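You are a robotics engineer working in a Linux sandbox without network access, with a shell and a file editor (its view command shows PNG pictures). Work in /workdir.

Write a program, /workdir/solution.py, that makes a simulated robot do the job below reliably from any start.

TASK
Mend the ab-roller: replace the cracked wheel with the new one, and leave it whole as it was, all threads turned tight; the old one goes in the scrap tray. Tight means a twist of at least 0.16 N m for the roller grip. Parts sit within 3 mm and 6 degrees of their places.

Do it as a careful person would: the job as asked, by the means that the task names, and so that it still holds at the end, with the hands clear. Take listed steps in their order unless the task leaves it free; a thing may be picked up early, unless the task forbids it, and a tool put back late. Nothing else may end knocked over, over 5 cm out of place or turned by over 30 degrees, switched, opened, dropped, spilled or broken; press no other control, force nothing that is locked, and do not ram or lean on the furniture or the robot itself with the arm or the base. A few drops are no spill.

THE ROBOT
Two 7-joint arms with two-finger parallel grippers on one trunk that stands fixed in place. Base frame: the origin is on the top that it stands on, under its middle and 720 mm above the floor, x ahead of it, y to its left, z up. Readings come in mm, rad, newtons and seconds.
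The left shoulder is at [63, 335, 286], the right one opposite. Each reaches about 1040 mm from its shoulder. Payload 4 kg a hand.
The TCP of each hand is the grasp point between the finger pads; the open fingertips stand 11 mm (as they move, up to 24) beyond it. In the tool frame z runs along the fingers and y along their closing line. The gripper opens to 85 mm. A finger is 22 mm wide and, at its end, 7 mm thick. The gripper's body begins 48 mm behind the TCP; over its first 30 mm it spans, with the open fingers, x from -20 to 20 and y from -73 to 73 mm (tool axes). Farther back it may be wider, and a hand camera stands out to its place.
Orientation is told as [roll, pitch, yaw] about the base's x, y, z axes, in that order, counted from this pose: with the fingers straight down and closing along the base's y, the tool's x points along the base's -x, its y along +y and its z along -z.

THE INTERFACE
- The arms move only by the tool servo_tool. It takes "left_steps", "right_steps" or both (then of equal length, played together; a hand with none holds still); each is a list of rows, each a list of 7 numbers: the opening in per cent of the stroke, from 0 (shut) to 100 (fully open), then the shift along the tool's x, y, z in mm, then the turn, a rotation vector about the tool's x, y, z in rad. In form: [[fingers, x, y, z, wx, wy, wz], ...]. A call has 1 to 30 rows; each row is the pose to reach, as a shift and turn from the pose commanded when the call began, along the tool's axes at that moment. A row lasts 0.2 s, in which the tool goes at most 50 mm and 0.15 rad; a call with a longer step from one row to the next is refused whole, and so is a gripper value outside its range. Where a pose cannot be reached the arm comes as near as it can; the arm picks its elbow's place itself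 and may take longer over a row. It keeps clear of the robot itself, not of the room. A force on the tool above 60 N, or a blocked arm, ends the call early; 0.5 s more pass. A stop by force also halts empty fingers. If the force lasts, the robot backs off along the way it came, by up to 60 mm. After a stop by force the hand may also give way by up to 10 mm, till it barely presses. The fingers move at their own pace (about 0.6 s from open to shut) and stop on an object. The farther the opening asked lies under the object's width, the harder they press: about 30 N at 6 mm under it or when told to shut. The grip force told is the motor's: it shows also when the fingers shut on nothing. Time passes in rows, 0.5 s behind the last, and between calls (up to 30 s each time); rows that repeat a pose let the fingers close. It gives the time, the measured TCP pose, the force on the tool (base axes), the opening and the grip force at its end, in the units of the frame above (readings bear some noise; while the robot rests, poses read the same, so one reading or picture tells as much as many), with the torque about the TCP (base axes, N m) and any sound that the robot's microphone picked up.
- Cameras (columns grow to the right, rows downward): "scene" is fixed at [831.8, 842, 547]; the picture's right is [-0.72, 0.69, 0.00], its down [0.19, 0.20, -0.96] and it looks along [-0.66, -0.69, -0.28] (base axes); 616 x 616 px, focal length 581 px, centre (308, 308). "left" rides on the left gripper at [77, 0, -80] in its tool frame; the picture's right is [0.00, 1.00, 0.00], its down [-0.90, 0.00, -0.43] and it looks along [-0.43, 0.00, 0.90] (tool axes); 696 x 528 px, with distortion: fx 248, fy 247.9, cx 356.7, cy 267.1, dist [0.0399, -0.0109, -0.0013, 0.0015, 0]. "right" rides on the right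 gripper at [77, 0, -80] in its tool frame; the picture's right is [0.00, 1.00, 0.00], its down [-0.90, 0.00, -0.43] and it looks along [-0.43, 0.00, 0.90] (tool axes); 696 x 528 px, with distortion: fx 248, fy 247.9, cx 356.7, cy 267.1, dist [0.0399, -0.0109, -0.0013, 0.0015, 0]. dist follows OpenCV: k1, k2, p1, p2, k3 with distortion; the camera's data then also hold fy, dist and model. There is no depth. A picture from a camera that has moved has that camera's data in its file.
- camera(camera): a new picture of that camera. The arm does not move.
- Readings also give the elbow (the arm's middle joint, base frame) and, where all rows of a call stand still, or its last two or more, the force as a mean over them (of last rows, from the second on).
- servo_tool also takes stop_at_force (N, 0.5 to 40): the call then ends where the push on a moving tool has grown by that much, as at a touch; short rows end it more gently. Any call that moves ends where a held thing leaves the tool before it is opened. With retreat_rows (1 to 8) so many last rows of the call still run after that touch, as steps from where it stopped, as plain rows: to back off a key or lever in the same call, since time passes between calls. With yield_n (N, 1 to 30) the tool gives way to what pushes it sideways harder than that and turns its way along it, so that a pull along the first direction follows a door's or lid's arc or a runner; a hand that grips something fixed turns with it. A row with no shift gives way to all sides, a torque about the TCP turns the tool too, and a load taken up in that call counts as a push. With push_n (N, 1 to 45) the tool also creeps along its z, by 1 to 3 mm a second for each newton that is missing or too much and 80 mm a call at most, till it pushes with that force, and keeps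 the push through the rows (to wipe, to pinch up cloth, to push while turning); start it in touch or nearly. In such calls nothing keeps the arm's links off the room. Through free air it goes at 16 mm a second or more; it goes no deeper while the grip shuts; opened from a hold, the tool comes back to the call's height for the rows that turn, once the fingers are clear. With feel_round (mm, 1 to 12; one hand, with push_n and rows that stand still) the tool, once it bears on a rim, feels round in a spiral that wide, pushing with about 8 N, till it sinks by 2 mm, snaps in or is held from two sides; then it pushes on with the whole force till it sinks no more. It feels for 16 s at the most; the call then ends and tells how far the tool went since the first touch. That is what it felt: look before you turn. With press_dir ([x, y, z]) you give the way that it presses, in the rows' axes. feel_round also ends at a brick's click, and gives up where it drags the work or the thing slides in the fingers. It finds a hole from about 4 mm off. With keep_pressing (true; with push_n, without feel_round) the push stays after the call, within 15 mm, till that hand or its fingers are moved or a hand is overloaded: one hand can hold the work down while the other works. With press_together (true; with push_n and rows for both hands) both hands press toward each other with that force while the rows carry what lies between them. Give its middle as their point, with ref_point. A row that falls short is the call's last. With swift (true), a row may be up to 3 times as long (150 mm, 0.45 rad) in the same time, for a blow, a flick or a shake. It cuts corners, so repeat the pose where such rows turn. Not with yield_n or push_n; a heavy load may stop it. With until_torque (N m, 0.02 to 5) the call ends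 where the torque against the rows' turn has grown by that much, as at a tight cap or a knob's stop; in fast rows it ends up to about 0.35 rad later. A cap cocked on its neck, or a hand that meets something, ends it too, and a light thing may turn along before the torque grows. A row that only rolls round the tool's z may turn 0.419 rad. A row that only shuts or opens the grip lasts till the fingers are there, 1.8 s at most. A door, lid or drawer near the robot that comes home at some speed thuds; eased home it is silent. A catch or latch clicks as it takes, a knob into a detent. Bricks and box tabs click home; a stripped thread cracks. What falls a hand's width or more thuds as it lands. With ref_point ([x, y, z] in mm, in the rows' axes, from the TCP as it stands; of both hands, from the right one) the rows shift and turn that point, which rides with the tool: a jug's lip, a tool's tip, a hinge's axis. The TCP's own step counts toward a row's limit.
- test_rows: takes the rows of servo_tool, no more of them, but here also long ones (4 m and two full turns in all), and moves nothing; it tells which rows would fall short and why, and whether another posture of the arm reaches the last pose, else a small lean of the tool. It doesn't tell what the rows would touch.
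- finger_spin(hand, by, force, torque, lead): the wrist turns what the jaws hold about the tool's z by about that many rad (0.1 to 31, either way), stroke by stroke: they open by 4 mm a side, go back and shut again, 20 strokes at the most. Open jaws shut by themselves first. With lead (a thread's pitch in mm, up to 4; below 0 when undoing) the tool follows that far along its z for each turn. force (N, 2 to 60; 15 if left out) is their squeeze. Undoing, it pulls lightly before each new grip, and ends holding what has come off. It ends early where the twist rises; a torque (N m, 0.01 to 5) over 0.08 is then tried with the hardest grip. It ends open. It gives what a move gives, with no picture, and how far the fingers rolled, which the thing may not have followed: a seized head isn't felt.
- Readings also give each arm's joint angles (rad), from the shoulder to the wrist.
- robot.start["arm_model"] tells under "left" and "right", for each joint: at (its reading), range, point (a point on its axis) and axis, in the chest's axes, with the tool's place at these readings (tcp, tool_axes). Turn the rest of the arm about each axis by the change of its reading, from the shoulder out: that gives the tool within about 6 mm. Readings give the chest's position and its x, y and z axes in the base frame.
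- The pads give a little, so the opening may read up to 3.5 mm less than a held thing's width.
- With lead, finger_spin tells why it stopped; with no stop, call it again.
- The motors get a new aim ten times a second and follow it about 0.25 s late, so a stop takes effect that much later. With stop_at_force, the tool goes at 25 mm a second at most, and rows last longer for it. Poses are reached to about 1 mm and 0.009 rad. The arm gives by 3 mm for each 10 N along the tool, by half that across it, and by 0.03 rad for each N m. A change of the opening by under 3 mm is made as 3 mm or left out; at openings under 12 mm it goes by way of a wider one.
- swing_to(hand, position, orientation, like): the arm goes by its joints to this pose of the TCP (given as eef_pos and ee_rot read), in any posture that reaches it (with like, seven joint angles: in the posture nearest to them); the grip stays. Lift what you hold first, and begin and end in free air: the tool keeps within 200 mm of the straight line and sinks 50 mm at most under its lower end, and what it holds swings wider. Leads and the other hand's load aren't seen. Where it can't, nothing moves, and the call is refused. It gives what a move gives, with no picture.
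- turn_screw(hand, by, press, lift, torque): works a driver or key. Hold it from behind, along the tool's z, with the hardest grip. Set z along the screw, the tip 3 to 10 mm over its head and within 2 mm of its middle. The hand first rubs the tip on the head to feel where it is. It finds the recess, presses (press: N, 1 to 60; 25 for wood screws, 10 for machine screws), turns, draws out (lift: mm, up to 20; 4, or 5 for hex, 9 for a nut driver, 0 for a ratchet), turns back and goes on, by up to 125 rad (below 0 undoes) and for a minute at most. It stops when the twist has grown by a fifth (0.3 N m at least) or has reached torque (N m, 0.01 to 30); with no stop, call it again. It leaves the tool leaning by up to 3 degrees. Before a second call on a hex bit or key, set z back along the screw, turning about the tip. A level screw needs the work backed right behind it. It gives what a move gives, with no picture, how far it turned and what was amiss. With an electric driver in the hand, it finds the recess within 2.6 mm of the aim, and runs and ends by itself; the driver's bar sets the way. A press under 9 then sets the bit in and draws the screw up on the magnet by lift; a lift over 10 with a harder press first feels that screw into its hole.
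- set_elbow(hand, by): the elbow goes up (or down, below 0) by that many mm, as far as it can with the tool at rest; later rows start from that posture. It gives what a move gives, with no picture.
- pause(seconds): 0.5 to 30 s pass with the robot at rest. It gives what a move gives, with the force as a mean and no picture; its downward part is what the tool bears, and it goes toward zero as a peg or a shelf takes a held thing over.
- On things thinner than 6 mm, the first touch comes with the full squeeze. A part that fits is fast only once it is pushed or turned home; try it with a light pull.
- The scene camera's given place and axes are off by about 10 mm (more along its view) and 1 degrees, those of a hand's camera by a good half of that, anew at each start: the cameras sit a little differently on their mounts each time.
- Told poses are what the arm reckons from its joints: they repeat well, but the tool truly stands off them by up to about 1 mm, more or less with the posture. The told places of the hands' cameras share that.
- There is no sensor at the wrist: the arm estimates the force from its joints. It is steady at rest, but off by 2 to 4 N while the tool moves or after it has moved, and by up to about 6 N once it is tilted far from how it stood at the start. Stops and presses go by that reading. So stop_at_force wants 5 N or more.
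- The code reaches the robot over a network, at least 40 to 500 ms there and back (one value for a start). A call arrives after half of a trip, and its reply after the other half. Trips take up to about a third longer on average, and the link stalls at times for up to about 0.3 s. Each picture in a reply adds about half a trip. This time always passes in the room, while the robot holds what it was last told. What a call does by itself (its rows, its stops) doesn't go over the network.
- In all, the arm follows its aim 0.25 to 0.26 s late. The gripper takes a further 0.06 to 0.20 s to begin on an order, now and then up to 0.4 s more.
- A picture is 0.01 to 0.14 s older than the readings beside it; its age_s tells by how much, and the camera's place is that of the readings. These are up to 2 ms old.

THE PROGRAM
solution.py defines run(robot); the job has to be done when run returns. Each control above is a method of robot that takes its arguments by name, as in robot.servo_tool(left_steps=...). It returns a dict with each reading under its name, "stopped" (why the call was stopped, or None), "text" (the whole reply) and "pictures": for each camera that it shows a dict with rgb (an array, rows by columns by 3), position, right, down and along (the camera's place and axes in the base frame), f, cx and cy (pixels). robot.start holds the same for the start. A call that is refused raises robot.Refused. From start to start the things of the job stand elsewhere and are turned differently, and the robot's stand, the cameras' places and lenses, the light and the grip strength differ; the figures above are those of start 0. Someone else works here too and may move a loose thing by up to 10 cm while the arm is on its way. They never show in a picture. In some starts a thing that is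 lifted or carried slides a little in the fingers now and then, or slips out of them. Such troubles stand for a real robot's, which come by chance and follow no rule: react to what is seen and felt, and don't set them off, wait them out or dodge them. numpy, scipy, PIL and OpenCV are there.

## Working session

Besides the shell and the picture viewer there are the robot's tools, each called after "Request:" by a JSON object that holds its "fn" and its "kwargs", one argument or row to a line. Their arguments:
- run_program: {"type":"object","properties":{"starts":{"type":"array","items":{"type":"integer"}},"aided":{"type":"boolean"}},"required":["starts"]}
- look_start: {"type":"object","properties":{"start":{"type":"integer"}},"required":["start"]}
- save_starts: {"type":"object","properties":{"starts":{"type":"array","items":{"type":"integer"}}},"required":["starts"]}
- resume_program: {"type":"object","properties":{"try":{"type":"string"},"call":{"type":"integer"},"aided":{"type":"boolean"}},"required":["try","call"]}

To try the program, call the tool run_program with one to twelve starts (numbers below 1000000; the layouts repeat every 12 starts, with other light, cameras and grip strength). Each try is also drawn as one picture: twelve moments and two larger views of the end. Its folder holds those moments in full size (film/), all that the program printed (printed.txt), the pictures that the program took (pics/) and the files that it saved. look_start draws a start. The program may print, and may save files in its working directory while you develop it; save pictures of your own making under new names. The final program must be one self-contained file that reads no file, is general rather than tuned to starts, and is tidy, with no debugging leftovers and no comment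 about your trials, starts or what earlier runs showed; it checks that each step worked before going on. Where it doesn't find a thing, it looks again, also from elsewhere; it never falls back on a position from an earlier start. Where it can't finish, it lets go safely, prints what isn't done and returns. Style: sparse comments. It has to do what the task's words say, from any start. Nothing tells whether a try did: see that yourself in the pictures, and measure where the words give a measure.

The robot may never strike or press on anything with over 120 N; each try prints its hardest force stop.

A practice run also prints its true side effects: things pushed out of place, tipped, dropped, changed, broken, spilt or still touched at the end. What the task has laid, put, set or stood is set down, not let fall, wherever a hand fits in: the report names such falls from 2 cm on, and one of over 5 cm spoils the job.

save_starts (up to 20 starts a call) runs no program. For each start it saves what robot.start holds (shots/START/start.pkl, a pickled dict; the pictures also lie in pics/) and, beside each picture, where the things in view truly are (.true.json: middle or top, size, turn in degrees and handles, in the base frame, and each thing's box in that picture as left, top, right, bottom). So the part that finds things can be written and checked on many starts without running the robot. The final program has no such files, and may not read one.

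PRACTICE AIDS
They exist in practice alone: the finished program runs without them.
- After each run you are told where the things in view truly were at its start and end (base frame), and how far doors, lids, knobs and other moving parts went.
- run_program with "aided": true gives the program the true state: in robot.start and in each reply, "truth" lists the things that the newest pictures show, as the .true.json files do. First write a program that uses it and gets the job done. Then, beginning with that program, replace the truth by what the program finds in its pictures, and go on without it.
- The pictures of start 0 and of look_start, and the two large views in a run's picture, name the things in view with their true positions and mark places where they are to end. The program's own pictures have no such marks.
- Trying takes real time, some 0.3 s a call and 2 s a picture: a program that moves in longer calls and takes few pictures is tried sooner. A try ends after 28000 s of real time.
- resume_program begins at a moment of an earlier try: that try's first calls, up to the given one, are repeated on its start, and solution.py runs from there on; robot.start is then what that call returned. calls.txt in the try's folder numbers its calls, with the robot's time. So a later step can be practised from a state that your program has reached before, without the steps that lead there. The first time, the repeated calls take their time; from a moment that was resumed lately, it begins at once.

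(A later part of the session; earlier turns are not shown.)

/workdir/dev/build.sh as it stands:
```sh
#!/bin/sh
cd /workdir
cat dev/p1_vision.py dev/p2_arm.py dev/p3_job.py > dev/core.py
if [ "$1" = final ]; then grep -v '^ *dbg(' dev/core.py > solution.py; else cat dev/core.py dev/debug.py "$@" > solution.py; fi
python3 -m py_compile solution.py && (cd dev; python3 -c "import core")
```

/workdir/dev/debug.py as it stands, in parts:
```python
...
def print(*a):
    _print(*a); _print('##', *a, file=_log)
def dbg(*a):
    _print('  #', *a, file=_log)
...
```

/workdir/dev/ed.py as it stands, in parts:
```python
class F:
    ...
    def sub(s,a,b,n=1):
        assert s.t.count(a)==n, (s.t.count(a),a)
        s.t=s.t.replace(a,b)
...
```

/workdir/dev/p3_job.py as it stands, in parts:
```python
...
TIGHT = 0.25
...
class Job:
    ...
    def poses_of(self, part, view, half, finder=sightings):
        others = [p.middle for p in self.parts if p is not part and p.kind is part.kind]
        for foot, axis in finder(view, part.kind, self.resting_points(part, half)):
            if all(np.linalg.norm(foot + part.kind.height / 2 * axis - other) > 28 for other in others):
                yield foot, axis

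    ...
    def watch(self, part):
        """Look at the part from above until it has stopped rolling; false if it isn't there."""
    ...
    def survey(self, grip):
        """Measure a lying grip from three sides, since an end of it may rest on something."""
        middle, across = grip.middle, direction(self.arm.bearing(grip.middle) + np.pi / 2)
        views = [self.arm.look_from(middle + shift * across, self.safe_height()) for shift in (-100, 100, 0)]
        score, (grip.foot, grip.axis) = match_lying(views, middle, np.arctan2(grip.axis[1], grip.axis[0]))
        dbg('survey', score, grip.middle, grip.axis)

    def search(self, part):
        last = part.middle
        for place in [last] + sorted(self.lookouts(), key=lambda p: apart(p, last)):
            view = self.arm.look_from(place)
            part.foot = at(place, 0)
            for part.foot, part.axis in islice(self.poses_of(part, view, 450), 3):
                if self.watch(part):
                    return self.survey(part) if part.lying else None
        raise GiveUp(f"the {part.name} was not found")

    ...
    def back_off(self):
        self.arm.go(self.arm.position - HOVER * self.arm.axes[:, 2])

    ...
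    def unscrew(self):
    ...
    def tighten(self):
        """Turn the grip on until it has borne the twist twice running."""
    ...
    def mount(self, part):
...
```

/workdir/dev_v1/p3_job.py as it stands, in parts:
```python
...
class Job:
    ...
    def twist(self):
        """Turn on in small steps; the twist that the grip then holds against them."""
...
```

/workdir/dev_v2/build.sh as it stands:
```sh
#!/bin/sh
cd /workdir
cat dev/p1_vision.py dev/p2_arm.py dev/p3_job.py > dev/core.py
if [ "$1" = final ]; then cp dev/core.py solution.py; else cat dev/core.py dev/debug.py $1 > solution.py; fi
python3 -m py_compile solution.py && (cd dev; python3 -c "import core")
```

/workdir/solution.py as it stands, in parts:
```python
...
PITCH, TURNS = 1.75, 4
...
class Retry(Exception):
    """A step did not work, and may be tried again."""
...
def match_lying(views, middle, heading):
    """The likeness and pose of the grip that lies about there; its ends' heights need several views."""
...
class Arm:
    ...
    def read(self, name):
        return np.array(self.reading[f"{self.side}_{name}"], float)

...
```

```bash
cd /workdir && sed -n '431,$p' dev/p3_job.py
```

```text
                self.refine_home(part)
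            self.askew = self.lean != 0 or not (part.standing or part.mounted)
            self.upset = part.lying or (part.kind is WHEEL and part.fallen and not self.hub_is_up(part))
            self.clasp(part)
        self.lift()
        if self.upset:
            self.turn_upright()

    def refine_home(self, part):
        """Measure the seat from close by, just as the part will be seen when it comes back."""
        wheel = part if part.kind is WHEEL else self.upper_wheel
        pose = fit(self.arm.look(), WHEEL, wheel.home, freedoms=3)
        dbg('home', part.name, pose, self.axle)
        if pose and np.linalg.norm(pose[0] - wheel.home) < 3:
            part.foot = part.home = pose[0] + (part.home[2] - wheel.home[2]) * UP

    def lift(self):
        arm, part = self.arm, self.held
        self.check_hold()
        size = part.kind.height / 2 if part.lying else part.kind.radius
        overhang = WHEEL.radius + size + 10 - apart(part.middle, self.axle)
        if part.mounted:
            if arm.feel(arm.position + (STUD_TOP + 8 - part.foot[2]) * UP, force=14, step=5):
                self.release()
                raise Retry(f"the {part.name} did not come off the axle")
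        elif overhang > 0 and part.foot[2] < LOWEST_SEAT and any(p.mounted for p in self.parts):
            arm.go(arm.position + 5 * UP)
            arm.feel(arm.position + overhang * unit(at(part.middle - self.axle, 0)), force=10)
        if part.kind is WHEEL and not part.mounted:
            arm.go(arm.position + max(GRIP.height + 10 - part.foot[2], 0) * UP)
        arm.rise(self.safe_height())
        self.check_hold()

    def inspect_hold(self, foot):
        """Measure how a wheel sits in the fingers; under a small part, check that no wheel is in the way."""
        arm, part = self.arm, self.held
        self.check_hold()
        view = arm.look()
        if part.kind is WHEEL:
            pose = fit(view, WHEEL, part.foot, part.axis, freedoms=5, reach=16)
            if not pose:
                raise Retry(f"the {part.name} does not show in the fingers")
            dbg('hold', part.name, self.held_foot, (pose[0] - arm.position) @ arm.axes - self.held_foot, (pose[1] @ arm.axes - self.held_axis) * 57.3)
            self.held_foot, self.held_axis = (pose[0] - arm.position) @ arm.axes, pose[1] @ arm.axes
        elif foot[2] == 0 and view.sample(view.orange, grid(foot, 30, 5, RIM_HEIGHT)).mean() > 0.1:
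            self.review([view])
            raise Retry(f"a wheel lies where the {part.name} was to go")

    def carry(self, foot, clearance, axes=None):
        """Bring the held part over that place; returns the tool's pose that stands it there."""
        def pose():
            level = tipping(axes @ self.held_axis, UP) @ axes
            return foot - level @ self.held_foot, level

        if axes is None:
            grasp = self.hand_for(self.held, foot, self.lean)
            if grasp is None:
                raise Retry(f"the hand cannot bring the {self.held.name} there")
            axes = grasp.axes
        self.arm.travel(pose()[0] + clearance * UP, pose()[1], self.safe_height())
        self.inspect_hold(foot)
        self.arm.go(pose()[0] + (clearance - 10) * UP, pose()[1])
        return pose()

    def turn_upright(self):
        """Have the other hand turn the held part upright in free air, and take it back from above."""
        def present():
            axes = tipping(facing @ self.held_axis, axis) @ facing
            arm.travel(pivot - height * axis - axes @ self.held_foot, axes, self.safe_height())

        def helper_holds():
            return abs(helper.width - width) < 4

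        arm, part = self.arm, self.held
        helper = next(other for other in self.arms if other is not arm)
        side = np.sign(helper.shoulder[1])
        pivot, facing = arm.outward(0.25 * side, 260, 330), tool_axes(-0.33 * side)
        if part.kind is WHEEL:
            axis, roll, height, radius, width = UP, -side * np.pi, RIM_HEIGHT / 2, 55, RIM_HEIGHT
        else:
            way = np.sign(self.held_axis[0])
            axis, roll, radius, width = way * facing[:, 0], way * side * np.pi / 2, -4, GRIP.held_width
            height = 28 if -self.held_foot @ self.held_axis > GRIP.height / 2 else 54
        level = turn(-side * np.pi / 2 * facing[:, 0]) @ facing
        hold = pivot - (radius + PINCH) * level[:, 2]
        ready = hold - 70 * level[:, 2]
        present()
        self.inspect_hold(pivot)
        present()
        helper.opening = width + 44
        if not helper.go(ready, level):
            helper.feel(hold, level, force=10)
        helper.fingers(0)
        if handed := helper_holds():
            arm.fingers(part.kind.held_width + 25)
            arm.go(pivot + 130 * UP, facing)
            helper.roll(roll, step=0.2)
            part.foot, part.axis = pivot - height * UP, UP
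            if part.kind is WHEEL:
                part.foot, part.axis = fit(arm.look(), WHEEL, part.foot, freedoms=5, reach=16) or (part.foot, UP)
            dbg('handed', part.foot, part.axis)
            pinch = part.pinch if part.kind is WHEEL else height + 30
            arm.feel(part.foot + (pinch + PINCH) * part.axis, tipping(UP, part.axis) @ facing, step=5)
            with suppress(Retry):
                self.clasp(part)
            if helper_holds() and not self.holds():
                raise GiveUp(f"the {part.name} could not be taken back from the {helper.side} hand")
            self.lean, self.upset = 0.0, False
        helper.fingers(width + 44)
        helper.go(ready)
        helper.roll(-roll * handed)
        helper.go(*helper.resting_pose())
        self.check_hold()
        if not handed:
            raise Retry(f"the {helper.side} hand did not get the {part.name}")

    def lower(self, position, axes, force=6.0):
        """Lower the held part until it bears; returns how far above the pose that was."""
        touched = self.arm.feel(position - 10 * UP, axes, force)
        self.check_hold()
        if not touched:
            raise Retry(f"the {self.held.name} found nothing to rest on")
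        return self.arm.position[2] - position[2]

    def release(self):
        self.check_hold()
        self.arm.fingers(self.held.kind.held_width + 20)
        self.held.fallen = self.upset
        self.held = None
        self.back_off()

    def set_down(self, spot):
        part = self.held
        if self.lower(*self.carry(spot, HOVER)) > part.slack:
            raise Retry(f"something is in the way of the {part.name}")
        self.release()
        if not self.sight(part, self.arm.look()):
            self.search(part)

    def recover(self):
        """Get the hand clear; if it has lost what it held, find that again."""
        arm, part = self.arm, self.held
        if self.holds():
            return
        self.held = None
        arm.fingers(min(STROKE, max(arm.width + 5, 55)))
        if arm.position[2] < STUD_TOP + GRIP.height:
            self.back_off()
        if part is not None:
            part.foot, part.axis, part.fallen = at(arm.position, 0), UP, True
            self.search(part)

    # ------------------------------------------------------------ the thread

    def comes_free(self):
        """Pull lightly on the grip; if the thread holds, ease off again."""
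        arm = self.arm
        height = arm.position[2]
        arm.play([[0, 0, -3.5, 0, 0, 0]] * 3)
        if arm.position[2] - height > 1.8:
            return True
        arm.play([[0, 0, 3.5, 0, 0, 0]])
        return False

    def open_grip(self):
        """Open the fingers round the grip; returns the twist that they had on it."""
        before = self.arm.read("moment")[2]
        self.arm.fingers(GRIP.held_width + 12)
        self.held = None
        return before - self.arm.read("moment")[2]

    def clasp_grip(self, roll):
        """Take hold of the mounted grip with the wrist wound up by that roll."""
        arm, grip, axes = self.arm, self.grip, self.upright(roll)
        position = at(grip.home, grip.foot[2] + grip.pinch + PINCH)
        if apart(arm.position, position) < 5 and arm.position[2] < position[2] + 40:
            arm.roll(wrap(arm.heading - arm.bearing(self.axle)) - roll)
            arm.go(position, axes)
        else:
            arm.opening = GRIP.held_width + 20
            arm.travel(position + HOVER * UP, axes, self.safe_height())
            if arm.feel(position, axes, step=5):
                raise Retry("the fingers met something on the way to the grip")
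        self.lean, self.askew, self.upset = 0.0, False, False
        self.clasp(grip)

    def unscrew(self):
        grip = self.grip
        for _ in range(16):
            self.clasp_grip(-HALF_TURN / 2)
            self.arm.roll(-HALF_TURN, -0.7 * PITCH)
            if self.comes_free():
                return
            self.open_grip()
            grip.foot = at(grip.home, min(grip.foot[2] + PITCH / 2, grip.home[2] + TURNS * PITCH))
        raise GiveUp("the grip does not come off its thread")

    def start_thread(self):
        arm, grip = self.arm, self.grip
        start = grip.home + TURNS * PITCH * UP
        if self.lower(*self.carry(start, HOVER, self.upright(HALF_TURN / 2))) > 1.6:
            arm.feel_in()
        arm.play([[0, 0, 1.5, 0, 0, 0]])
        arm.roll(HALF_TURN, PITCH / 2, step=0.2)
        self.check_hold()
        if self.comes_free():
            raise Retry("the grip's thread did not take")
        self.open_grip()
        grip.foot = start - PITCH / 2 * UP

    def tighten(self):
        """Turn the grip on until it has borne the twist twice running."""
        arm, grip = self.arm, self.grip
        twists = [0.0]
        for _ in range(24):
            self.clasp_grip(HALF_TURN / 2)
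            if arm.read("finger_force") > 32:
                arm.fingers(arm.width - 6)  # the pads then slip before the thread is overloaded
            before = arm.axes
            arm.roll(HALF_TURN - 0.4, PITCH / 2, step=0.3, until_torque=0.4)
            arm.roll(0.4, step=0.15)
            sunk = PITCH * np.linalg.norm(turn_between(before, arm.axes)) / (2 * np.pi)
            grip.foot = at(grip.home, max(grip.foot[2] - sunk, grip.home[2]))
            twists.append(self.open_grip())
            dbg('twist', round(twists[-1], 2), grip.foot)
            if min(twists[-2:]) > TIGHT:
                return
        raise GiveUp("the grip does not get tight")

    # ------------------------------------------------------------ the steps

    def put_aside(self, part):
        if self.held is None:
            if part.standing:
                return
            self.check_room(part)
        self.take(part)
        self.set_down(self.best_spot(part))
        if not part.standing:
            raise Retry(f"the {part.name} does not stand on the bench")

    def is_cracked(self, wheel):
        self.approach(wheel)
        wheel.tried_grasps.clear()
        view = self.arm.look()
        self.back_off()
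        return shows_crack(view, wheel.foot)

    def scrap(self, part):
        def in_tray():
            if not self.locate_tray():
                if self.held or part.fallen:
                    self.mount(part)  # back on the axle it can't hide the tray
                raise Retry("the scrap tray was not found")
            if self.held or part.fallen or part.mounted:
                return False
            self.sight(part, self.arm.look())
            return apart(part.foot, self.tray) < 30 and part.axis[2] > 0.99

        if in_tray():
            return
        self.take(part, self.tray)
        self.set_down(self.tray)
        if not in_tray():
            raise Retry(f"the {part.name} does not lie in the tray")

    def fetch(self, part):
        """Take the part; a small one that had to be taken askew is stood up and taken anew."""
        for _ in range(3):
            self.take(part, part.home if part.kind is WHEEL else None)
            if part.kind is WHEEL or not self.askew:
                return
            self.set_down(self.best_spot(part))
        raise Retry(f"the {part.name} cannot be taken squarely")

    def seated(self, part):
        view = self.arm.look_from(self.axle, self.safe_height())
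        pose = fit(view, part.kind, part.home, freedoms=5 if part.kind is WHEEL else 2)
        dbg('seated', part.name, pose and (pose[0] - part.home, pose[1] * 57.3))
        return bool(pose) and np.linalg.norm(pose[0] - part.home) < 3.5 and pose[1][2] > 0.997

    def mount(self, part):
        arm = self.arm
        if self.held is None and not part.fallen and part.mounted and self.seated(part):
            return
        self.fetch(part)
        position, axes = self.carry(part.home, STUD_TOP - part.home[2] + 30)
        for _ in range(3):
            if self.lower(position, axes, 7) < 3.5:
                break
            arm.feel_in()
            position = at(arm.position, position[2])
        if arm.position[2] - position[2] > part.slack:
            raise Retry(f"the {part.name} does not go down the axle")
        self.release()
        part.foot, part.axis = part.home, UP
        if not self.seated(part):
            self.search(part)
            raise Retry(f"the {part.name} does not sit in its place")

    def screw_on(self, grip):
        if self.held or not grip.mounted:
            self.fetch(grip)
            self.start_thread()
        self.tighten()
        if grip.foot[2] > grip.home[2] + PITCH:
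            self.unscrew()
            raise Retry("the grip went tight too early")
        self.back_off()

    def attempt(self, step, *parts):
        for tries in range(6):
            try:
                if tries:
                    self.recover()
                return step(*parts)
            except (Retry, self.robot.Refused) as trouble:
                print("Trouble:", trouble)
        raise GiveUp("a step kept failing")

    def mend(self):
        self.attempt(self.get_ready)
        dbg('ready', self.arm.side, self.axle, self.arm.mount, self.tray, self.new.foot)
        for part in (self.grip, self.spacer):
            self.attempt(self.put_aside, part)
        old, stack = self.upper_wheel, [self.new, self.spacer]
        if not self.attempt(self.is_cracked, old):
            self.attempt(self.put_aside, old)
            old, stack = self.lower_wheel, [self.new, self.upper_wheel, self.spacer]
        self.undone.pop(0)
        self.attempt(self.scrap, old)
        self.undone.pop(0)
        self.new.home = old.home
        for part in stack:
            self.attempt(self.mount, part)
        self.undone.pop(0)
        self.attempt(self.screw_on, self.grip)
        self.undone = ["making sure that the cracked wheel still lies in the tray"]
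        self.attempt(self.scrap, old)

    def let_go(self):
        """Put down what a hand still holds, on a free spot if it gets to one, and lift the hands clear."""
        for arm in sorted(self.arms, key=lambda arm: arm is not self.arm):
            holding = arm.width > max(arm.opening + 2, 15)
            if holding and arm is self.arm and self.held and not self.held.mounted:
                with suppress(Retry, GiveUp):
                    self.carry(self.best_spot(self.held), HOVER)
            with suppress(Retry, self.robot.Refused):
                if holding:
                    arm.feel(at(arm.position, FINGERTIP))
                arm.fingers(np.clip(arm.width + 20, 55, STROKE))
                arm.stand_aside()


def run(robot):
    job = Job(robot)
    try:
        job.mend()
        print("Done: the roller has its new wheel, its grip is tight, and the old wheel lies in the tray.")
    except GiveUp as trouble:
        job.let_go()
        print(f"Stopped, as {trouble}. Not done: {'; '.join(job.undone)}.")
```

```bash
cd /workdir && rm -rf dev_v3 && cp -r dev dev_v3 && cd dev && cat ed.py && cat debug.py && python3 - <<'E'
from ed import F
with F('p3_job.py') as f:
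    f.sub("""        score, (grip.foot, grip.axis) = match_lying(views, middle, np.arctan2(grip.axis[1], grip.axis[0]))
        dbg('survey', score, grip.middle, grip.axis)""",
"""        grip.foot, grip.axis = match_lying(views, middle, np.arctan2(grip.axis[1], grip.axis[0]))[1]
        dbg('survey', grip.middle, grip.axis)""")
    f.sub("""            for part.foot, part.axis in islice(self.poses_of(part, view, 450), 3):
                if self.watch(part):
                    return self.survey(part) if part.lying else None
""","""            for pose in islice(self.poses_of(part, view, 450), 3):
                part.foot, part.axis = pose
                if self.watch(part):
                    if part.lying:
                        self.survey(part)
                    return
""")
    f.sub("""                if self.held or part.fallen:
                    self.mount(part)""","""                if (self.held or part.fallen) and not self.new.mounted:
                    self.mount(part)""")
    f.sub('''        """Turn the grip on until it has borne the twist twice running."""''','''        """Turn the grip on until it has borne the twist twice running; returns that twist."""''')
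    f.sub("""            if min(twists[-2:]) > TIGHT:
                return
""","""            if min(twists[-2:]) > TIGHT:
                return min(twists[-2:])
""")
    f.sub("""        self.tighten()
        if grip.foot[2] > grip.home[2] + PITCH:
            self.unscrew()
            raise Retry("the grip went tight too early")
        self.back_off()
""","""        twist = self.tighten()
        if grip.foot[2] > grip.home[2] + PITCH:
            self.unscrew()
            raise Retry("the grip went tight too early")
        self.back_off()
        print(f"The grip bears a twist of {twist:.2f} N m.")
""")
E
cd .. && dev/build.sh final && python3 -m pyflakes solution.py 2>&1 | head; grep -n "dbg\|open(\|pickle\|imread\|truth" solution.py; wc solution.py; awk 'length>120' solution.py
```

```text
class F:
    def __init__(s,f): s.f='/workdir/dev/'+f; s.t=open(s.f).read()
    def sub(s,a,b,n=1):
        assert s.t.count(a)==n, (s.t.count(a),a)
        s.t=s.t.replace(a,b)
    def between(s,a,b,new):
        i=s.t.index(a); j=s.t.index(b,i+1); s.t=s.t[:i]+new+s.t[j:]
    def __enter__(s): return s
    def __exit__(s,e,*a):
        if e is None: open(s.f,'w').write(s.t)


# ---- development hooks
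import pickle as _pk, sys as _sys, time as _time
np.set_printoptions(suppress=True, precision=2, linewidth=200)
_n = [0]; _seen = []
def _tr(r):
    return [(t['name'][:7], [int(v) for v in t['centre']], int(t['yaw']), t['tilt']) for t in r.get('truth', []) if 'centre' in t and t['name'] in ('wheel', 'white spacer', 'roller grip', 'cracked wheel', 'scrap tray')]
def _who():
    f, out = _sys._getframe(2), []
    while f and f.f_code.co_name != 'run':
        if f.f_code.co_name not in ('follow', 'attempt', '<lambda>', 'mend'): out.append(f.f_code.co_name)
        f = f.f_back
    return '>'.join(out[::-1][-4:])
_log = open('log.txt', 'w', buffering=1)
_print = print
def print(*a):
    _print(*a); _print('##', *a, file=_log)
def dbg(*a):
    _print('  #', *a, file=_log)
def _look(self):
    r = self.robot.camera(camera=self.side)
    pic = r['pictures'][self.side]
    _n[0] += 1
    small = dict(pic, rgb=cv2.imencode('.png', pic['rgb'])[1])
    w = _who()
    _pk.dump(dict(pic=small, side=self.side, reading={k: v for k, v in self.reading.items() if k.startswith(self.side + '_')}, mount=self.mount.copy(), truth=r.get('truth'), who=w), open(f'v{_n[0]:03d}.pkl', 'wb'))
    t = _tr(r); new = [x for x in t if x not in _seen]; _seen[:] = t + [x for x in _seen if x[0] not in [y[0] for y in t]]
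    _print(f'LOOK {_n[0]}', w, new, file=_log)
    return self.view(pic)
Arm.look = _look
_play = Arm.play
def _play2(self, rows, **o):
    out = _play(self, rows, **o)
    r = self.reading
    extra = [l[:150] for l in r['text'].split('\n') if not l.startswith(('left_', 'right_', 'chest', 'time', 'right joints', 'left joints'))]
    extra = ['TOUCH' if 'as much as was asked' in l else l for l in extra]
    _print(r['time'], _who(), self.position, 'F', self.read('force'), 'Mz', self.read('moment')[2], 'w', self.width, self.read('finger_force'), 'q', self.read('joint angles').round(1), 'e', self.read('elbow').astype(int), extra or '', file=_log)
    return out
Arm.play = _play2
_re = Arm.raise_elbow
def _re2(self):
    r0 = self.reading; out = _re(self); r = self.reading
    if r is not r0:
        extra = [l[:150] for l in r['text'].split('\n') if not l.startswith(('left_', 'right_', 'chest', 'time', 'right joints', 'left joints'))]
        _print('ELBOW', round(r['time'] - r0['time'], 1), _who(), np.array(r0[self.side + '_elbow']).astype(int), self.read('elbow').astype(int), self.position - r0[self.side + '_eef_pos'], self.read('joint angles').round(1), extra, file=_log)
    return out
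Arm.raise_elbow = _re2
python3.13: No module named pyflakes
 1363  7141 61286 solution.py
```

```bash
cd /workdir && python3 - <<'E'
import ast, collections
src=open('solution.py').read(); t=ast.parse(src)
loads=collections.Counter(); 
for n in ast.walk(t):
    if isinstance(n,ast.Name) and isinstance(n.ctx,ast.Load): loads[n.id]+=1
    if isinstance(n,ast.Attribute) and isinstance(n.ctx,ast.Load): loads[n.attr]+=1
for n in ast.walk(t):
    if isinstance(n,(ast.FunctionDef,ast.ClassDef)) and not loads[n.name] and not n.name.startswith('__'): print('def',n.name)
    if isinstance(n,ast.Name) and isinstance(n.ctx,ast.Store) and not loads[n.id] and n.id!='_': print('name',n.id)
    if isinstance(n,ast.Attribute) and isinstance(n.ctx,ast.Store) and not loads[n.attr]: print('attr',n.attr)
    if isinstance(n,(ast.Import,ast.ImportFrom)):
        for a in n.names:
            if not loads[a.asname or a.name]: print('imp',a.name)
    if isinstance(n,ast.FunctionDef):
        l={m.id for m in ast.walk(n) if isinstance(m,ast.Name) and isinstance(m.ctx,ast.Load)}
        s={m.id for m in ast.walk(n) if isinstance(m,ast.Name) and isinstance(m.ctx,ast.Store)}|{a.arg for a in n.args.args}
        if s-l-{'_'}: print(n.name,s-l-{'_'})
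E
md5sum solution.py; cp solution.py dev/final_029.py
```

```text
def run
def white
2a7dd54bc56e4a60c0e6d9f914694bc7  solution.py
```

Request:
{"fn": "run_program", "kwargs": {
  "starts": [48,49,50,51,52,53,54,55,56,57,58,59],
  "aided": false
}}

```text
start 48: the program ran to its end; ended at 568 s after 289 calls; force stops 0; side effects: none; picture: runs/029_start48/film.png
truly, at the start (base frame, mm): wheel middle [231.0, -156.0, 18.0], turned 144.0 degrees; wheel middle [151.0, -20.0, 166.0], turned 90.0 degrees; white spacer middle [150.0, -20.0, 190.0], turned 90.0 degrees; roller grip middle [151.0, -20.0, 246.0], turned 90.0 degrees; cracked wheel middle [151.0, -20.0, 130.0], turned 90.0 degrees; scrap top [241.0, 230.0, 4.0], turned 90.0 degrees
truly, at the end (base frame, mm): wheel middle [150.0, -20.0, 130.0], turned 129.0 degrees; wheel middle [150.0, -20.0, 166.0], turned 95.0 degrees; white spacer middle [150.0, -19.0, 190.0], turned 91.0 degrees; roller grip middle [151.0, -20.0, 246.0], turned -111.0 degrees; cracked wheel middle [242.0, 229.0, 22.0], turned 137.0 degrees; scrap top [241.0, 230.0, 4.0], turned 90.0 degrees; scrap tray middle [241.0, 230.0, 18.0], turned 90.0 degrees; red wound rope middle [249.0, -505.0, 16.0], turned 93.0 degrees
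truly, parts that move: yellow prize box left inner wall turns from 90 (shut) to 0 (open) degrees: 0 at the start, 0 to 0 on the way, 0 at the end; yellow prize box left wall top turns from 90 (shut) to 0 (open) degrees: 0 at the start, 0 to 0 on the way, 0 at the end; yellow prize box left outer wall turns from 90 (shut) to 0 (open) degrees: -0 at the start, -0 to -0 on the way, -0 at the end; yellow prize box left back ear turns from 90 (shut) to 0 (open) degrees: 0 at the start, 0 to 0 on the way, 0 at the end
The grip bears a twist of 0.66 N m.
Done: the roller has its new wheel, its grip is tight, and the old wheel lies in the tray.

start 49: the program ran to its end; ended at 561 s after 289 calls; force stops 0; side effects: none; picture: runs/029_start49/film.png
truly, at the start (base frame, mm): wheel middle [147.0, -744.0, 18.0], turned -137.0 degrees; wheel middle [151.0, -520.0, 166.0], turned 90.0 degrees; white spacer middle [150.0, -520.0, 190.0], turned 90.0 degrees; roller grip middle [151.0, -520.0, 246.0], turned 90.0 degrees; cracked wheel middle [151.0, -520.0, 130.0], turned 90.0 degrees; scrap top [241.0, -270.0, 4.0], turned 90.0 degrees
truly, at the end (base frame, mm): wheel middle [150.0, -520.0, 130.0], turned -124.0 degrees; wheel middle [151.0, -520.0, 166.0], turned 90.0 degrees; white spacer middle [150.0, -520.0, 190.0], turned 60.0 degrees; roller grip middle [151.0, -520.0, 246.0], turned -109.0 degrees; cracked wheel middle [242.0, -269.0, 22.0], turned 173.0 degrees; scrap top [240.0, -270.0, 4.0], turned 90.0 degrees; scrap tray middle [240.0, -270.0, 18.0], turned 90.0 degrees
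truly, parts that move: yellow prize box left inner wall turns from 90 (shut) to 0 (open) degrees: 0 at the start, 0 to 0 on the way, 0 at the end
The grip bears a twist of 0.48 N m.
Done: the roller has its new wheel, its grip is tight, and the old wheel lies in the tray.

start 50: the program ran to its end; ended at 648 s after 344 calls; force stops 0; side effects: none; picture: runs/029_start50/film.png
truly, at the start (base frame, mm): wheel middle [77.0, -733.0, 18.0], turned -8.0 degrees; wheel middle [150.0, -520.0, 166.0], turned 90.0 degrees; white spacer middle [150.0, -520.0, 190.0], turned 90.0 degrees; roller grip middle [150.0, -520.0, 246.0], turned 90.0 degrees; cracked wheel middle [150.0, -520.0, 130.0], turned 90.0 degrees; scrap top [240.0, -270.0, 4.0], turned 90.0 degrees
truly, at the end (base frame, mm): wheel middle [150.0, -520.0, 130.0], turned -45.0 degrees; wheel middle [150.0, -520.0, 166.0], turned 86.0 degrees; white spacer middle [150.0, -519.0, 190.0], turned 90.0 degrees; roller grip middle [150.0, -520.0, 246.0], turned -111.0 degrees; cracked wheel middle [242.0, -270.0, 22.0], turned 173.0 degrees; scrap top [240.0, -270.0, 4.0], turned 90.0 degrees; scrap tray middle [240.0, -270.0, 18.0], turned 90.0 degrees
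truly, parts that move: yellow prize box left inner wall turns from 90 (shut) to 0 (open) degrees: 0 at the start, 0 to 0 on the way, 0 at the end
Trouble: the new wheel slipped from the fingers
Trouble: the upper wheel slipped from the fingers
The grip bears a twist of 0.36 N m.
Done: the roller has its new wheel, its grip is tight, and the old wheel lies in the tray.

start 51: the program ran to its end; ended at 592 s after 305 calls; force stops 0; side effects: none; picture: runs/029_start51/film.png
truly, at the start (base frame, mm): wheel middle [120.0, -779.0, 18.0], turned 104.0 degrees; wheel middle [151.0, -520.0, 166.0], turned 90.0 degrees; white spacer middle [150.0, -520.0, 190.0], turned 90.0 degrees; roller grip middle [151.0, -520.0, 246.0], turned 90.0 degrees; cracked wheel middle [151.0, -520.0, 130.0], turned 90.0 degrees; scrap top [241.0, -270.0, 4.0], turned 90.0 degrees
truly, at the end (base frame, mm): wheel middle [151.0, -520.0, 130.0], turned 122.0 degrees; wheel middle [150.0, -520.0, 166.0], turned 89.0 degrees; white spacer middle [150.0, -520.0, 190.0], turned 89.0 degrees; roller grip middle [151.0, -520.0, 246.0], turned -107.0 degrees; cracked wheel middle [242.0, -270.0, 22.0], turned 172.0 degrees; scrap top [241.0, -270.0, 4.0], turned 90.0 degrees; scrap tray middle [241.0, -270.0, 18.0], turned 90.0 degrees
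truly, parts that move: yellow prize box left inner wall turns from 90 (shut) to 0 (open) degrees: 0 at the start, 0 to 0 on the way, 0 at the end
The grip bears a twist of 0.30 N m.
Done: the roller has its new wheel, its grip is tight, and the old wheel lies in the tray.

start 52: the program ran to its end; ended at 585 s after 291 calls; force stops 0; side effects: none; picture: runs/029_start52/film.png
truly, at the start (base frame, mm): wheel middle [310.0, -249.0, 18.0], turned 149.0 degrees; wheel middle [150.0, -20.0, 166.0], turned 90.0 degrees; white spacer middle [150.0, -20.0, 190.0], turned 90.0 degrees; roller grip middle [150.0, -20.0, 246.0], turned 90.0 degrees; cracked wheel middle [150.0, -20.0, 130.0], turned 90.0 degrees; scrap top [241.0, 230.0, 4.0], turned 90.0 degrees
truly, at the end (base frame, mm): wheel middle [150.0, -20.0, 130.0], turned 141.0 degrees; wheel middle [150.0, -20.0, 166.0], turned 90.0 degrees; white spacer middle [150.0, -21.0, 190.0], turned 90.0 degrees; roller grip middle [150.0, -20.0, 246.0], turned -105.0 degrees; cracked wheel middle [243.0, 231.0, 22.0], turned 137.0 degrees; scrap top [241.0, 230.0, 4.0], turned 90.0 degrees; scrap tray middle [241.0, 230.0, 18.0], turned 90.0 degrees; red wound rope middle [248.0, -505.0, 16.0], turned 93.0 degrees
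truly, parts that move: yellow prize box left inner wall turns from 90 (shut) to 0 (open) degrees: 0 at the start, 0 to 0 on the way, 0 at the end
The grip bears a twist of 0.34 N m.
Done: the roller has its new wheel, its grip is tight, and the old wheel lies in the tray.

start 53: the program ran to its end; ended at 663 s after 328 calls; force stops 0; side effects: none; picture: runs/029_start53/film.png
truly, at the start (base frame, mm): wheel middle [173.0, -730.0, 18.0], turned -115.0 degrees; wheel middle [150.0, -520.0, 166.0], turned 90.0 degrees; white spacer middle [150.0, -520.0, 190.0], turned 90.0 degrees; roller grip middle [150.0, -520.0, 246.0], turned 90.0 degrees; cracked wheel middle [150.0, -520.0, 130.0], turned 90.0 degrees; scrap top [240.0, -270.0, 4.0], turned 90.0 degrees
truly, at the end (base frame, mm): wheel middle [150.0, -520.0, 130.0], turned -102.0 degrees; wheel middle [150.0, -521.0, 166.0], turned 86.0 degrees; white spacer middle [150.0, -519.0, 190.0], turned 80.0 degrees; roller grip middle [150.0, -520.0, 246.0], turned -112.0 degrees; cracked wheel middle [242.0, -269.0, 22.0], turned 172.0 degrees; scrap top [240.0, -270.0, 4.0], turned 90.0 degrees; scrap tray middle [240.0, -270.0, 18.0], turned 90.0 degrees
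truly, parts that move: yellow prize box left inner wall turns from 90 (shut) to 0 (open) degrees: 0 at the start, 0 to 0 on the way, 0 at the end
Trouble: the spacer slipped from the fingers
Trouble: the upper wheel slipped from the fingers
The grip bears a twist of 0.53 N m.
Done: the roller has its new wheel, its grip is tight, and the old wheel lies in the tray.

start 54: the program ran to its end; ended at 653 s after 297 calls; force stops 0; side effects: none; picture: runs/029_start54/film.png
truly, at the start (base frame, mm): wheel middle [273.0, -584.0, 18.0], turned -84.0 degrees; wheel middle [150.0, -520.0, 166.0], turned 90.0 degrees; white spacer middle [150.0, -520.0, 190.0], turned 90.0 degrees; roller grip middle [150.0, -520.0, 246.0], turned 90.0 degrees; cracked wheel middle [150.0, -520.0, 130.0], turned 90.0 degrees; scrap top [240.0, -270.0, 4.0], turned 90.0 degrees
truly, at the end (base frame, mm): wheel middle [150.0, -519.0, 130.0], turned -100.0 degrees; wheel middle [150.0, -520.0, 166.0], turned 89.0 degrees; white spacer middle [150.0, -520.0, 190.0], turned 91.0 degrees; roller grip middle [150.0, -520.0, 246.0], turned -109.0 degrees; cracked wheel middle [242.0, -268.0, 22.0], turned 173.0 degrees; scrap top [240.0, -270.0, 4.0], turned 90.0 degrees; scrap tray middle [240.0, -270.0, 18.0], turned 90.0 degrees
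truly, parts that move: yellow prize box left inner wall turns from 90 (shut) to 0 (open) degrees: 0 at the start, 0 to 0 on the way, 0 at the end
The grip bears a twist of 0.36 N m.
Done: the roller has its new wheel, its grip is tight, and the old wheel lies in the tray.

start 55: the program ran to its end; ended at 562 s after 297 calls; force stops 0; side effects: none; picture: runs/029_start55/film.png
truly, at the start (base frame, mm): wheel middle [140.0, -767.0, 18.0], turned -164.0 degrees; wheel middle [150.0, -520.0, 166.0], turned 90.0 degrees; white spacer middle [150.0, -520.0, 190.0], turned 90.0 degrees; roller grip middle [150.0, -520.0, 246.0], turned 90.0 degrees; cracked wheel middle [150.0, -520.0, 130.0], turned 90.0 degrees; scrap top [240.0, -270.0, 4.0], turned 90.0 degrees
truly, at the end (base frame, mm): wheel middle [150.0, -519.0, 130.0], turned -149.0 degrees; wheel middle [150.0, -520.0, 166.0], turned 89.0 degrees; white spacer middle [151.0, -520.0, 190.0], turned 88.0 degrees; roller grip middle [150.0, -520.0, 246.0], turned -110.0 degrees; cracked wheel middle [242.0, -266.0, 22.0], turned 173.0 degrees; scrap top [240.0, -270.0, 4.0], turned 90.0 degrees; scrap tray middle [240.0, -270.0, 18.0], turned 90.0 degrees
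truly, parts that move: yellow prize box left inner wall turns from 90 (shut) to 0 (open) degrees: 0 at the start, 0 to 0 on the way, 0 at the end
The grip bears a twist of 0.74 N m.
Done: the roller has its new wheel, its grip is tight, and the old wheel lies in the tray.

start 56: the program ran to its end; ended at 586 s after 315 calls; force stops 0; side effects: none; picture: runs/029_start56/film.png
truly, at the start (base frame, mm): wheel middle [158.0, -731.0, 18.0], turned 58.0 degrees; wheel middle [150.0, -520.0, 166.0], turned 90.0 degrees; white spacer middle [150.0, -520.0, 190.0], turned 90.0 degrees; roller grip middle [150.0, -520.0, 246.0], turned 90.0 degrees; cracked wheel middle [150.0, -520.0, 130.0], turned 90.0 degrees; scrap top [240.0, -270.0, 4.0], turned 90.0 degrees
truly, at the end (base frame, mm): wheel middle [150.0, -519.0, 130.0], turned 75.0 degrees; wheel middle [151.0, -520.0, 166.0], turned 90.0 degrees; white spacer middle [151.0, -519.0, 190.0], turned 98.0 degrees; roller grip middle [150.0, -520.0, 246.0], turned -112.0 degrees; cracked wheel middle [241.0, -270.0, 22.0], turned 172.0 degrees; scrap top [240.0, -270.0, 4.0], turned 90.0 degrees; scrap tray middle [240.0, -270.0, 18.0], turned 90.0 degrees
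truly, parts that move: yellow prize box left inner wall turns from 90 (shut) to 0 (open) degrees: 0 at the start, 0 to 0 on the way, 0 at the end
Trouble: the right hand did not arrive (stopped in row 11 (right hand): the held thing left the tool)
The grip bears a twist of 0.29 N m.
Done: the roller has its new wheel, its grip is tight, and the old wheel lies in the tray.

start 57: the program ran to its end; ended at 617 s after 287 calls; force stops 0; side effects: none; picture: runs/029_start57/film.png
truly, at the start (base frame, mm): wheel middle [149.0, -167.0, 18.0], turned -114.0 degrees; wheel middle [150.0, -20.0, 166.0], turned 90.0 degrees; white spacer middle [150.0, -20.0, 190.0], turned 90.0 degrees; roller grip middle [150.0, -20.0, 246.0], turned 90.0 degrees; cracked wheel middle [150.0, -20.0, 130.0], turned 90.0 degrees; scrap top [241.0, 230.0, 4.0], turned 90.0 degrees
truly, at the end (base frame, mm): wheel middle [150.0, -19.0, 130.0], turned -110.0 degrees; wheel middle [151.0, -20.0, 166.0], turned 89.0 degrees; white spacer middle [150.0, -19.0, 190.0], turned 103.0 degrees; roller grip middle [150.0, -20.0, 246.0], turned -105.0 degrees; cracked wheel middle [243.0, 231.0, 22.0], turned 138.0 degrees; scrap top [241.0, 230.0, 4.0], turned 90.0 degrees; scrap tray middle [241.0, 230.0, 18.0], turned 90.0 degrees; red wound rope middle [248.0, -505.0, 16.0], turned 93.0 degrees
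truly, parts that move: yellow prize box left inner wall turns from 90 (shut) to 0 (open) degrees: 0 at the start, 0 to 0 on the way, 0 at the end; yellow prize box left outer wall turns from 90 (shut) to 0 (open) degrees: -0 at the start, -0 to -0 on the way, -0 at the end
The grip bears a twist of 0.40 N m.
Done: the roller has its new wheel, its grip is tight, and the old wheel lies in the tray.

start 58: the program ran to its end; ended at 552 s after 292 calls; force stops 0; side effects: none; picture: runs/029_start58/film.png
truly, at the start (base frame, mm): wheel middle [109.0, -746.0, 18.0], turned -128.0 degrees; wheel middle [150.0, -520.0, 166.0], turned 90.0 degrees; white spacer middle [150.0, -520.0, 190.0], turned 90.0 degrees; roller grip middle [150.0, -520.0, 246.0], turned 90.0 degrees; cracked wheel middle [150.0, -520.0, 130.0], turned 90.0 degrees; scrap top [240.0, -270.0, 4.0], turned 90.0 degrees
truly, at the end (base frame, mm): wheel middle [150.0, -520.0, 130.0], turned -109.0 degrees; wheel middle [150.0, -519.0, 166.0], turned 89.0 degrees; white spacer middle [150.0, -520.0, 190.0], turned 61.0 degrees; roller grip middle [150.0, -520.0, 246.0], turned -110.0 degrees; cracked wheel middle [241.0, -270.0, 22.0], turned 173.0 degrees; scrap top [240.0, -270.0, 4.0], turned 90.0 degrees; scrap tray middle [240.0, -270.0, 18.0], turned 90.0 degrees; yellow prize box right front ear middle [330.0, 505.0, 2.0], turned to -0.0 degrees (shut 90.0, open 0.0)
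truly, parts that move: yellow prize box right front ear turns from 90 (shut) to 0 (open) degrees: -0 at the start, -0 to -0 on the way, -0 at the end; yellow prize box left inner wall turns from 90 (shut) to 0 (open) degrees: 0 at the start, 0 to 0 on the way, 0 at the end
The grip bears a twist of 0.39 N m.
Done: the roller has its new wheel, its grip is tight, and the old wheel lies in the tray.

start 59: the program ran to its end; ended at 616 s after 291 calls; force stops 0; side effects: none; picture: runs/029_start59/film.png
truly, at the start (base frame, mm): wheel middle [195.0, -798.0, 18.0], turned -152.0 degrees; wheel middle [200.0, -570.0, 166.0], turned 90.0 degrees; white spacer middle [200.0, -570.0, 190.0], turned 90.0 degrees; roller grip middle [200.0, -570.0, 246.0], turned 90.0 degrees; cracked wheel middle [200.0, -570.0, 130.0], turned 90.0 degrees; scrap top [290.0, -320.0, 4.0], turned 90.0 degrees
truly, at the end (base frame, mm): wheel middle [200.0, -570.0, 130.0], turned -138.0 degrees; wheel middle [200.0, -570.0, 166.0], turned 89.0 degrees; white spacer middle [200.0, -569.0, 190.0], turned 86.0 degrees; roller grip middle [200.0, -570.0, 246.0], turned -111.0 degrees; cracked wheel middle [289.0, -320.0, 22.0], turned 152.0 degrees; scrap top [290.0, -320.0, 4.0], turned 90.0 degrees; scrap tray middle [290.0, -320.0, 18.0], turned 90.0 degrees; yellow prize box right front ear middle [380.0, 454.0, 2.0], turned to -0.0 degrees (shut 90.0, open 0.0)
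truly, parts that move: yellow prize box right front ear turns from 90 (shut) to 0 (open) degrees: -0 at the start, -0 to -0 on the way, -0 at the end; yellow prize box left inner wall turns from 90 (shut) to 0 (open) degrees: 0 at the start, 0 to 0 on the way, 0 at the end
The grip bears a twist of 0.57 N m.
Done: the roller has its new wheel, its grip is tight, and the old wheel lies in the tray.
```

View /workdir/runs/029_start50/film.png

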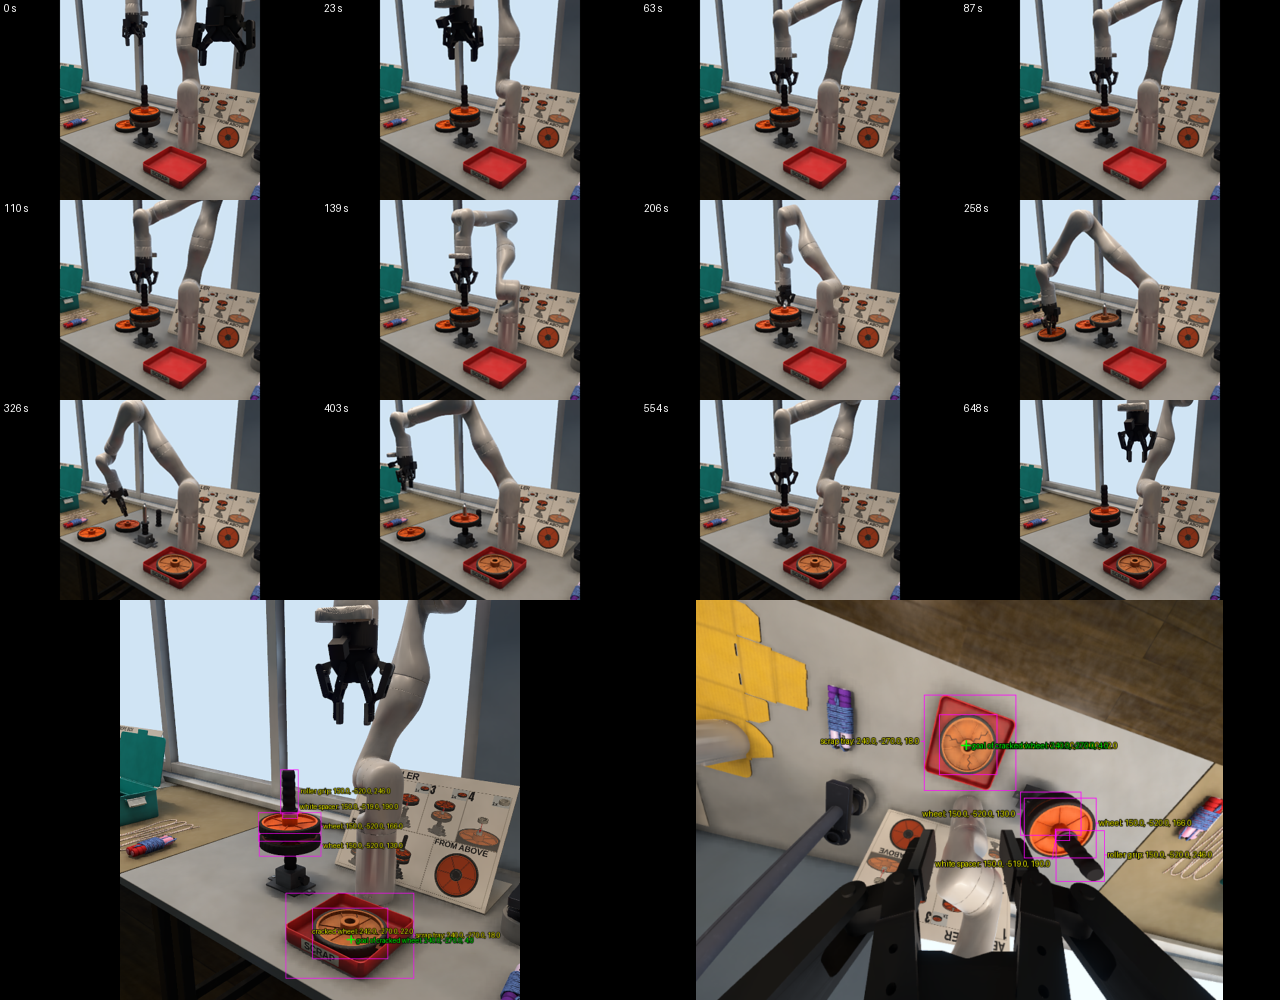

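View /workdir/runs/029_start53/film.png

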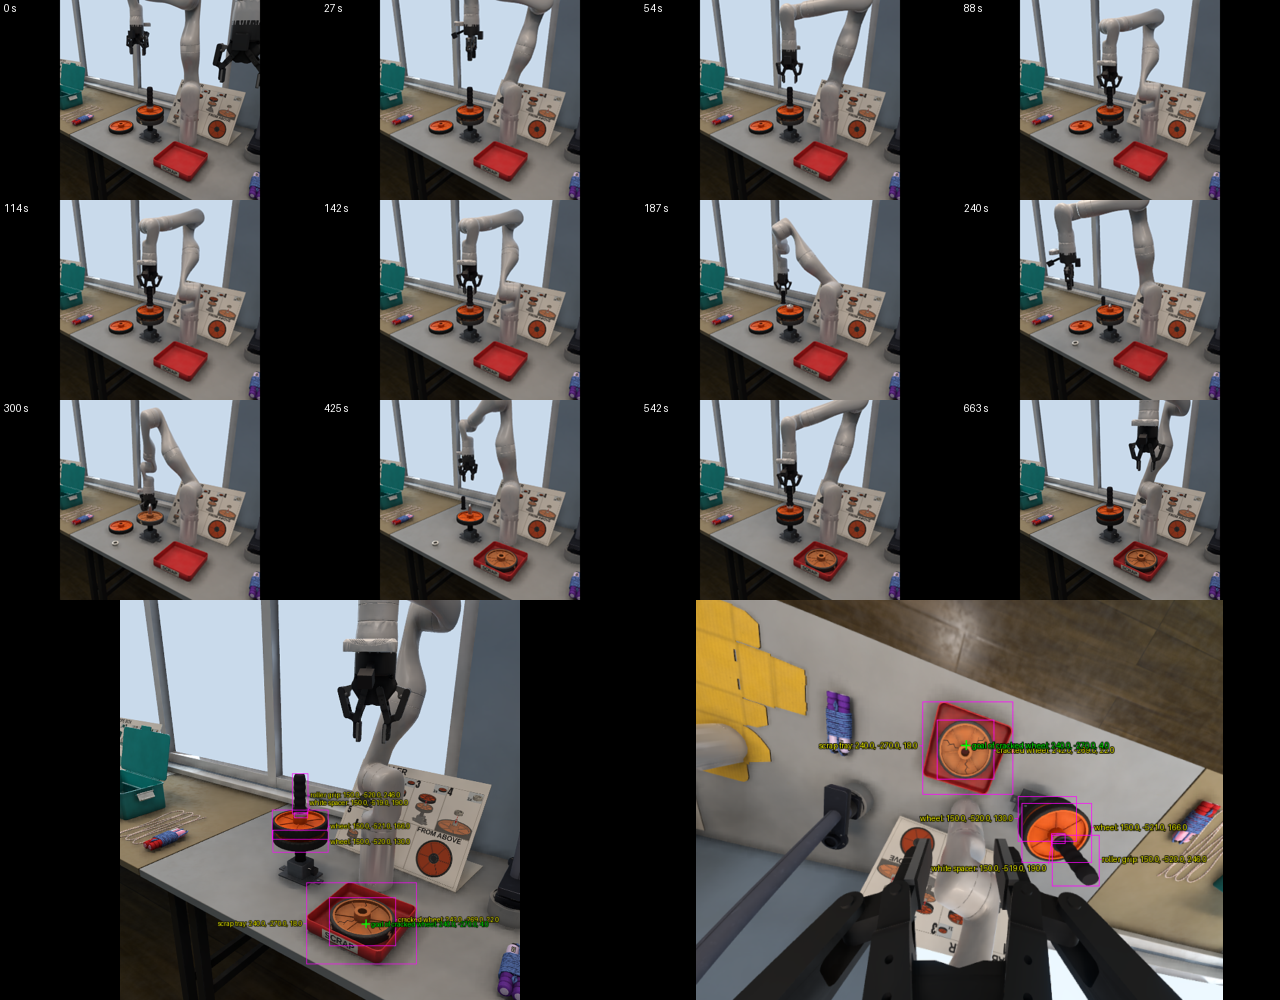

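View /workdir/runs/029_start56/film.png

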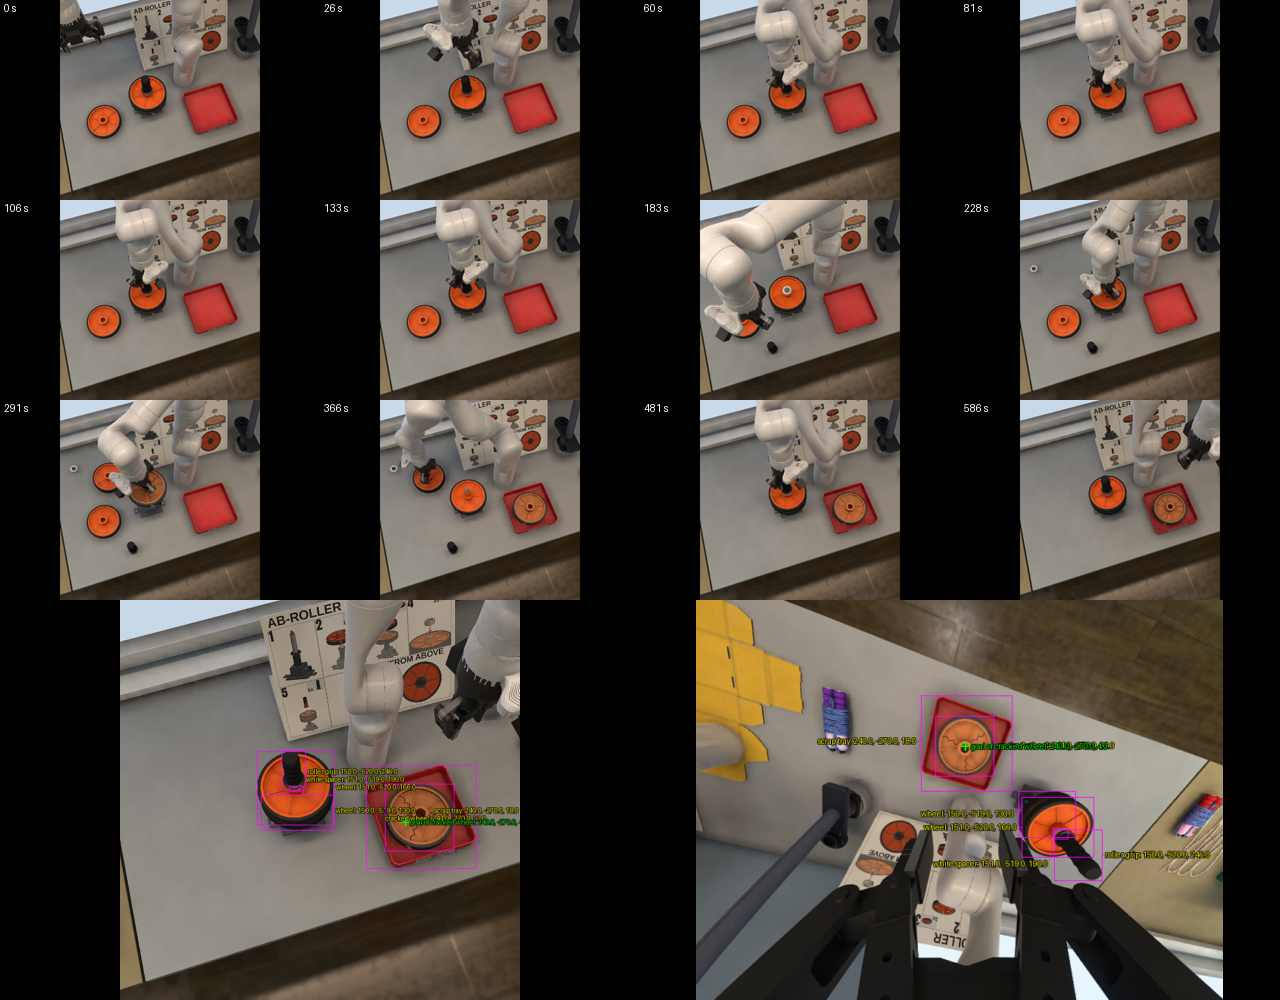

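```bash
cd /workdir && ls runs/029_start50 && head -5 runs/029_start50/calls.txt && grep -n -i "left the tool\|thud\|crack\|sound" runs/029_start*/calls.txt | cut -c1-260 | head -30
```

```text
calls.txt
film
film.png
pics
printed.txt
solution.py
1 6.2 s servo_tool
2 8.6 s servo_tool
3 12.4 s servo_tool
4 12.5 s camera
5 15.9 s servo_tool
```

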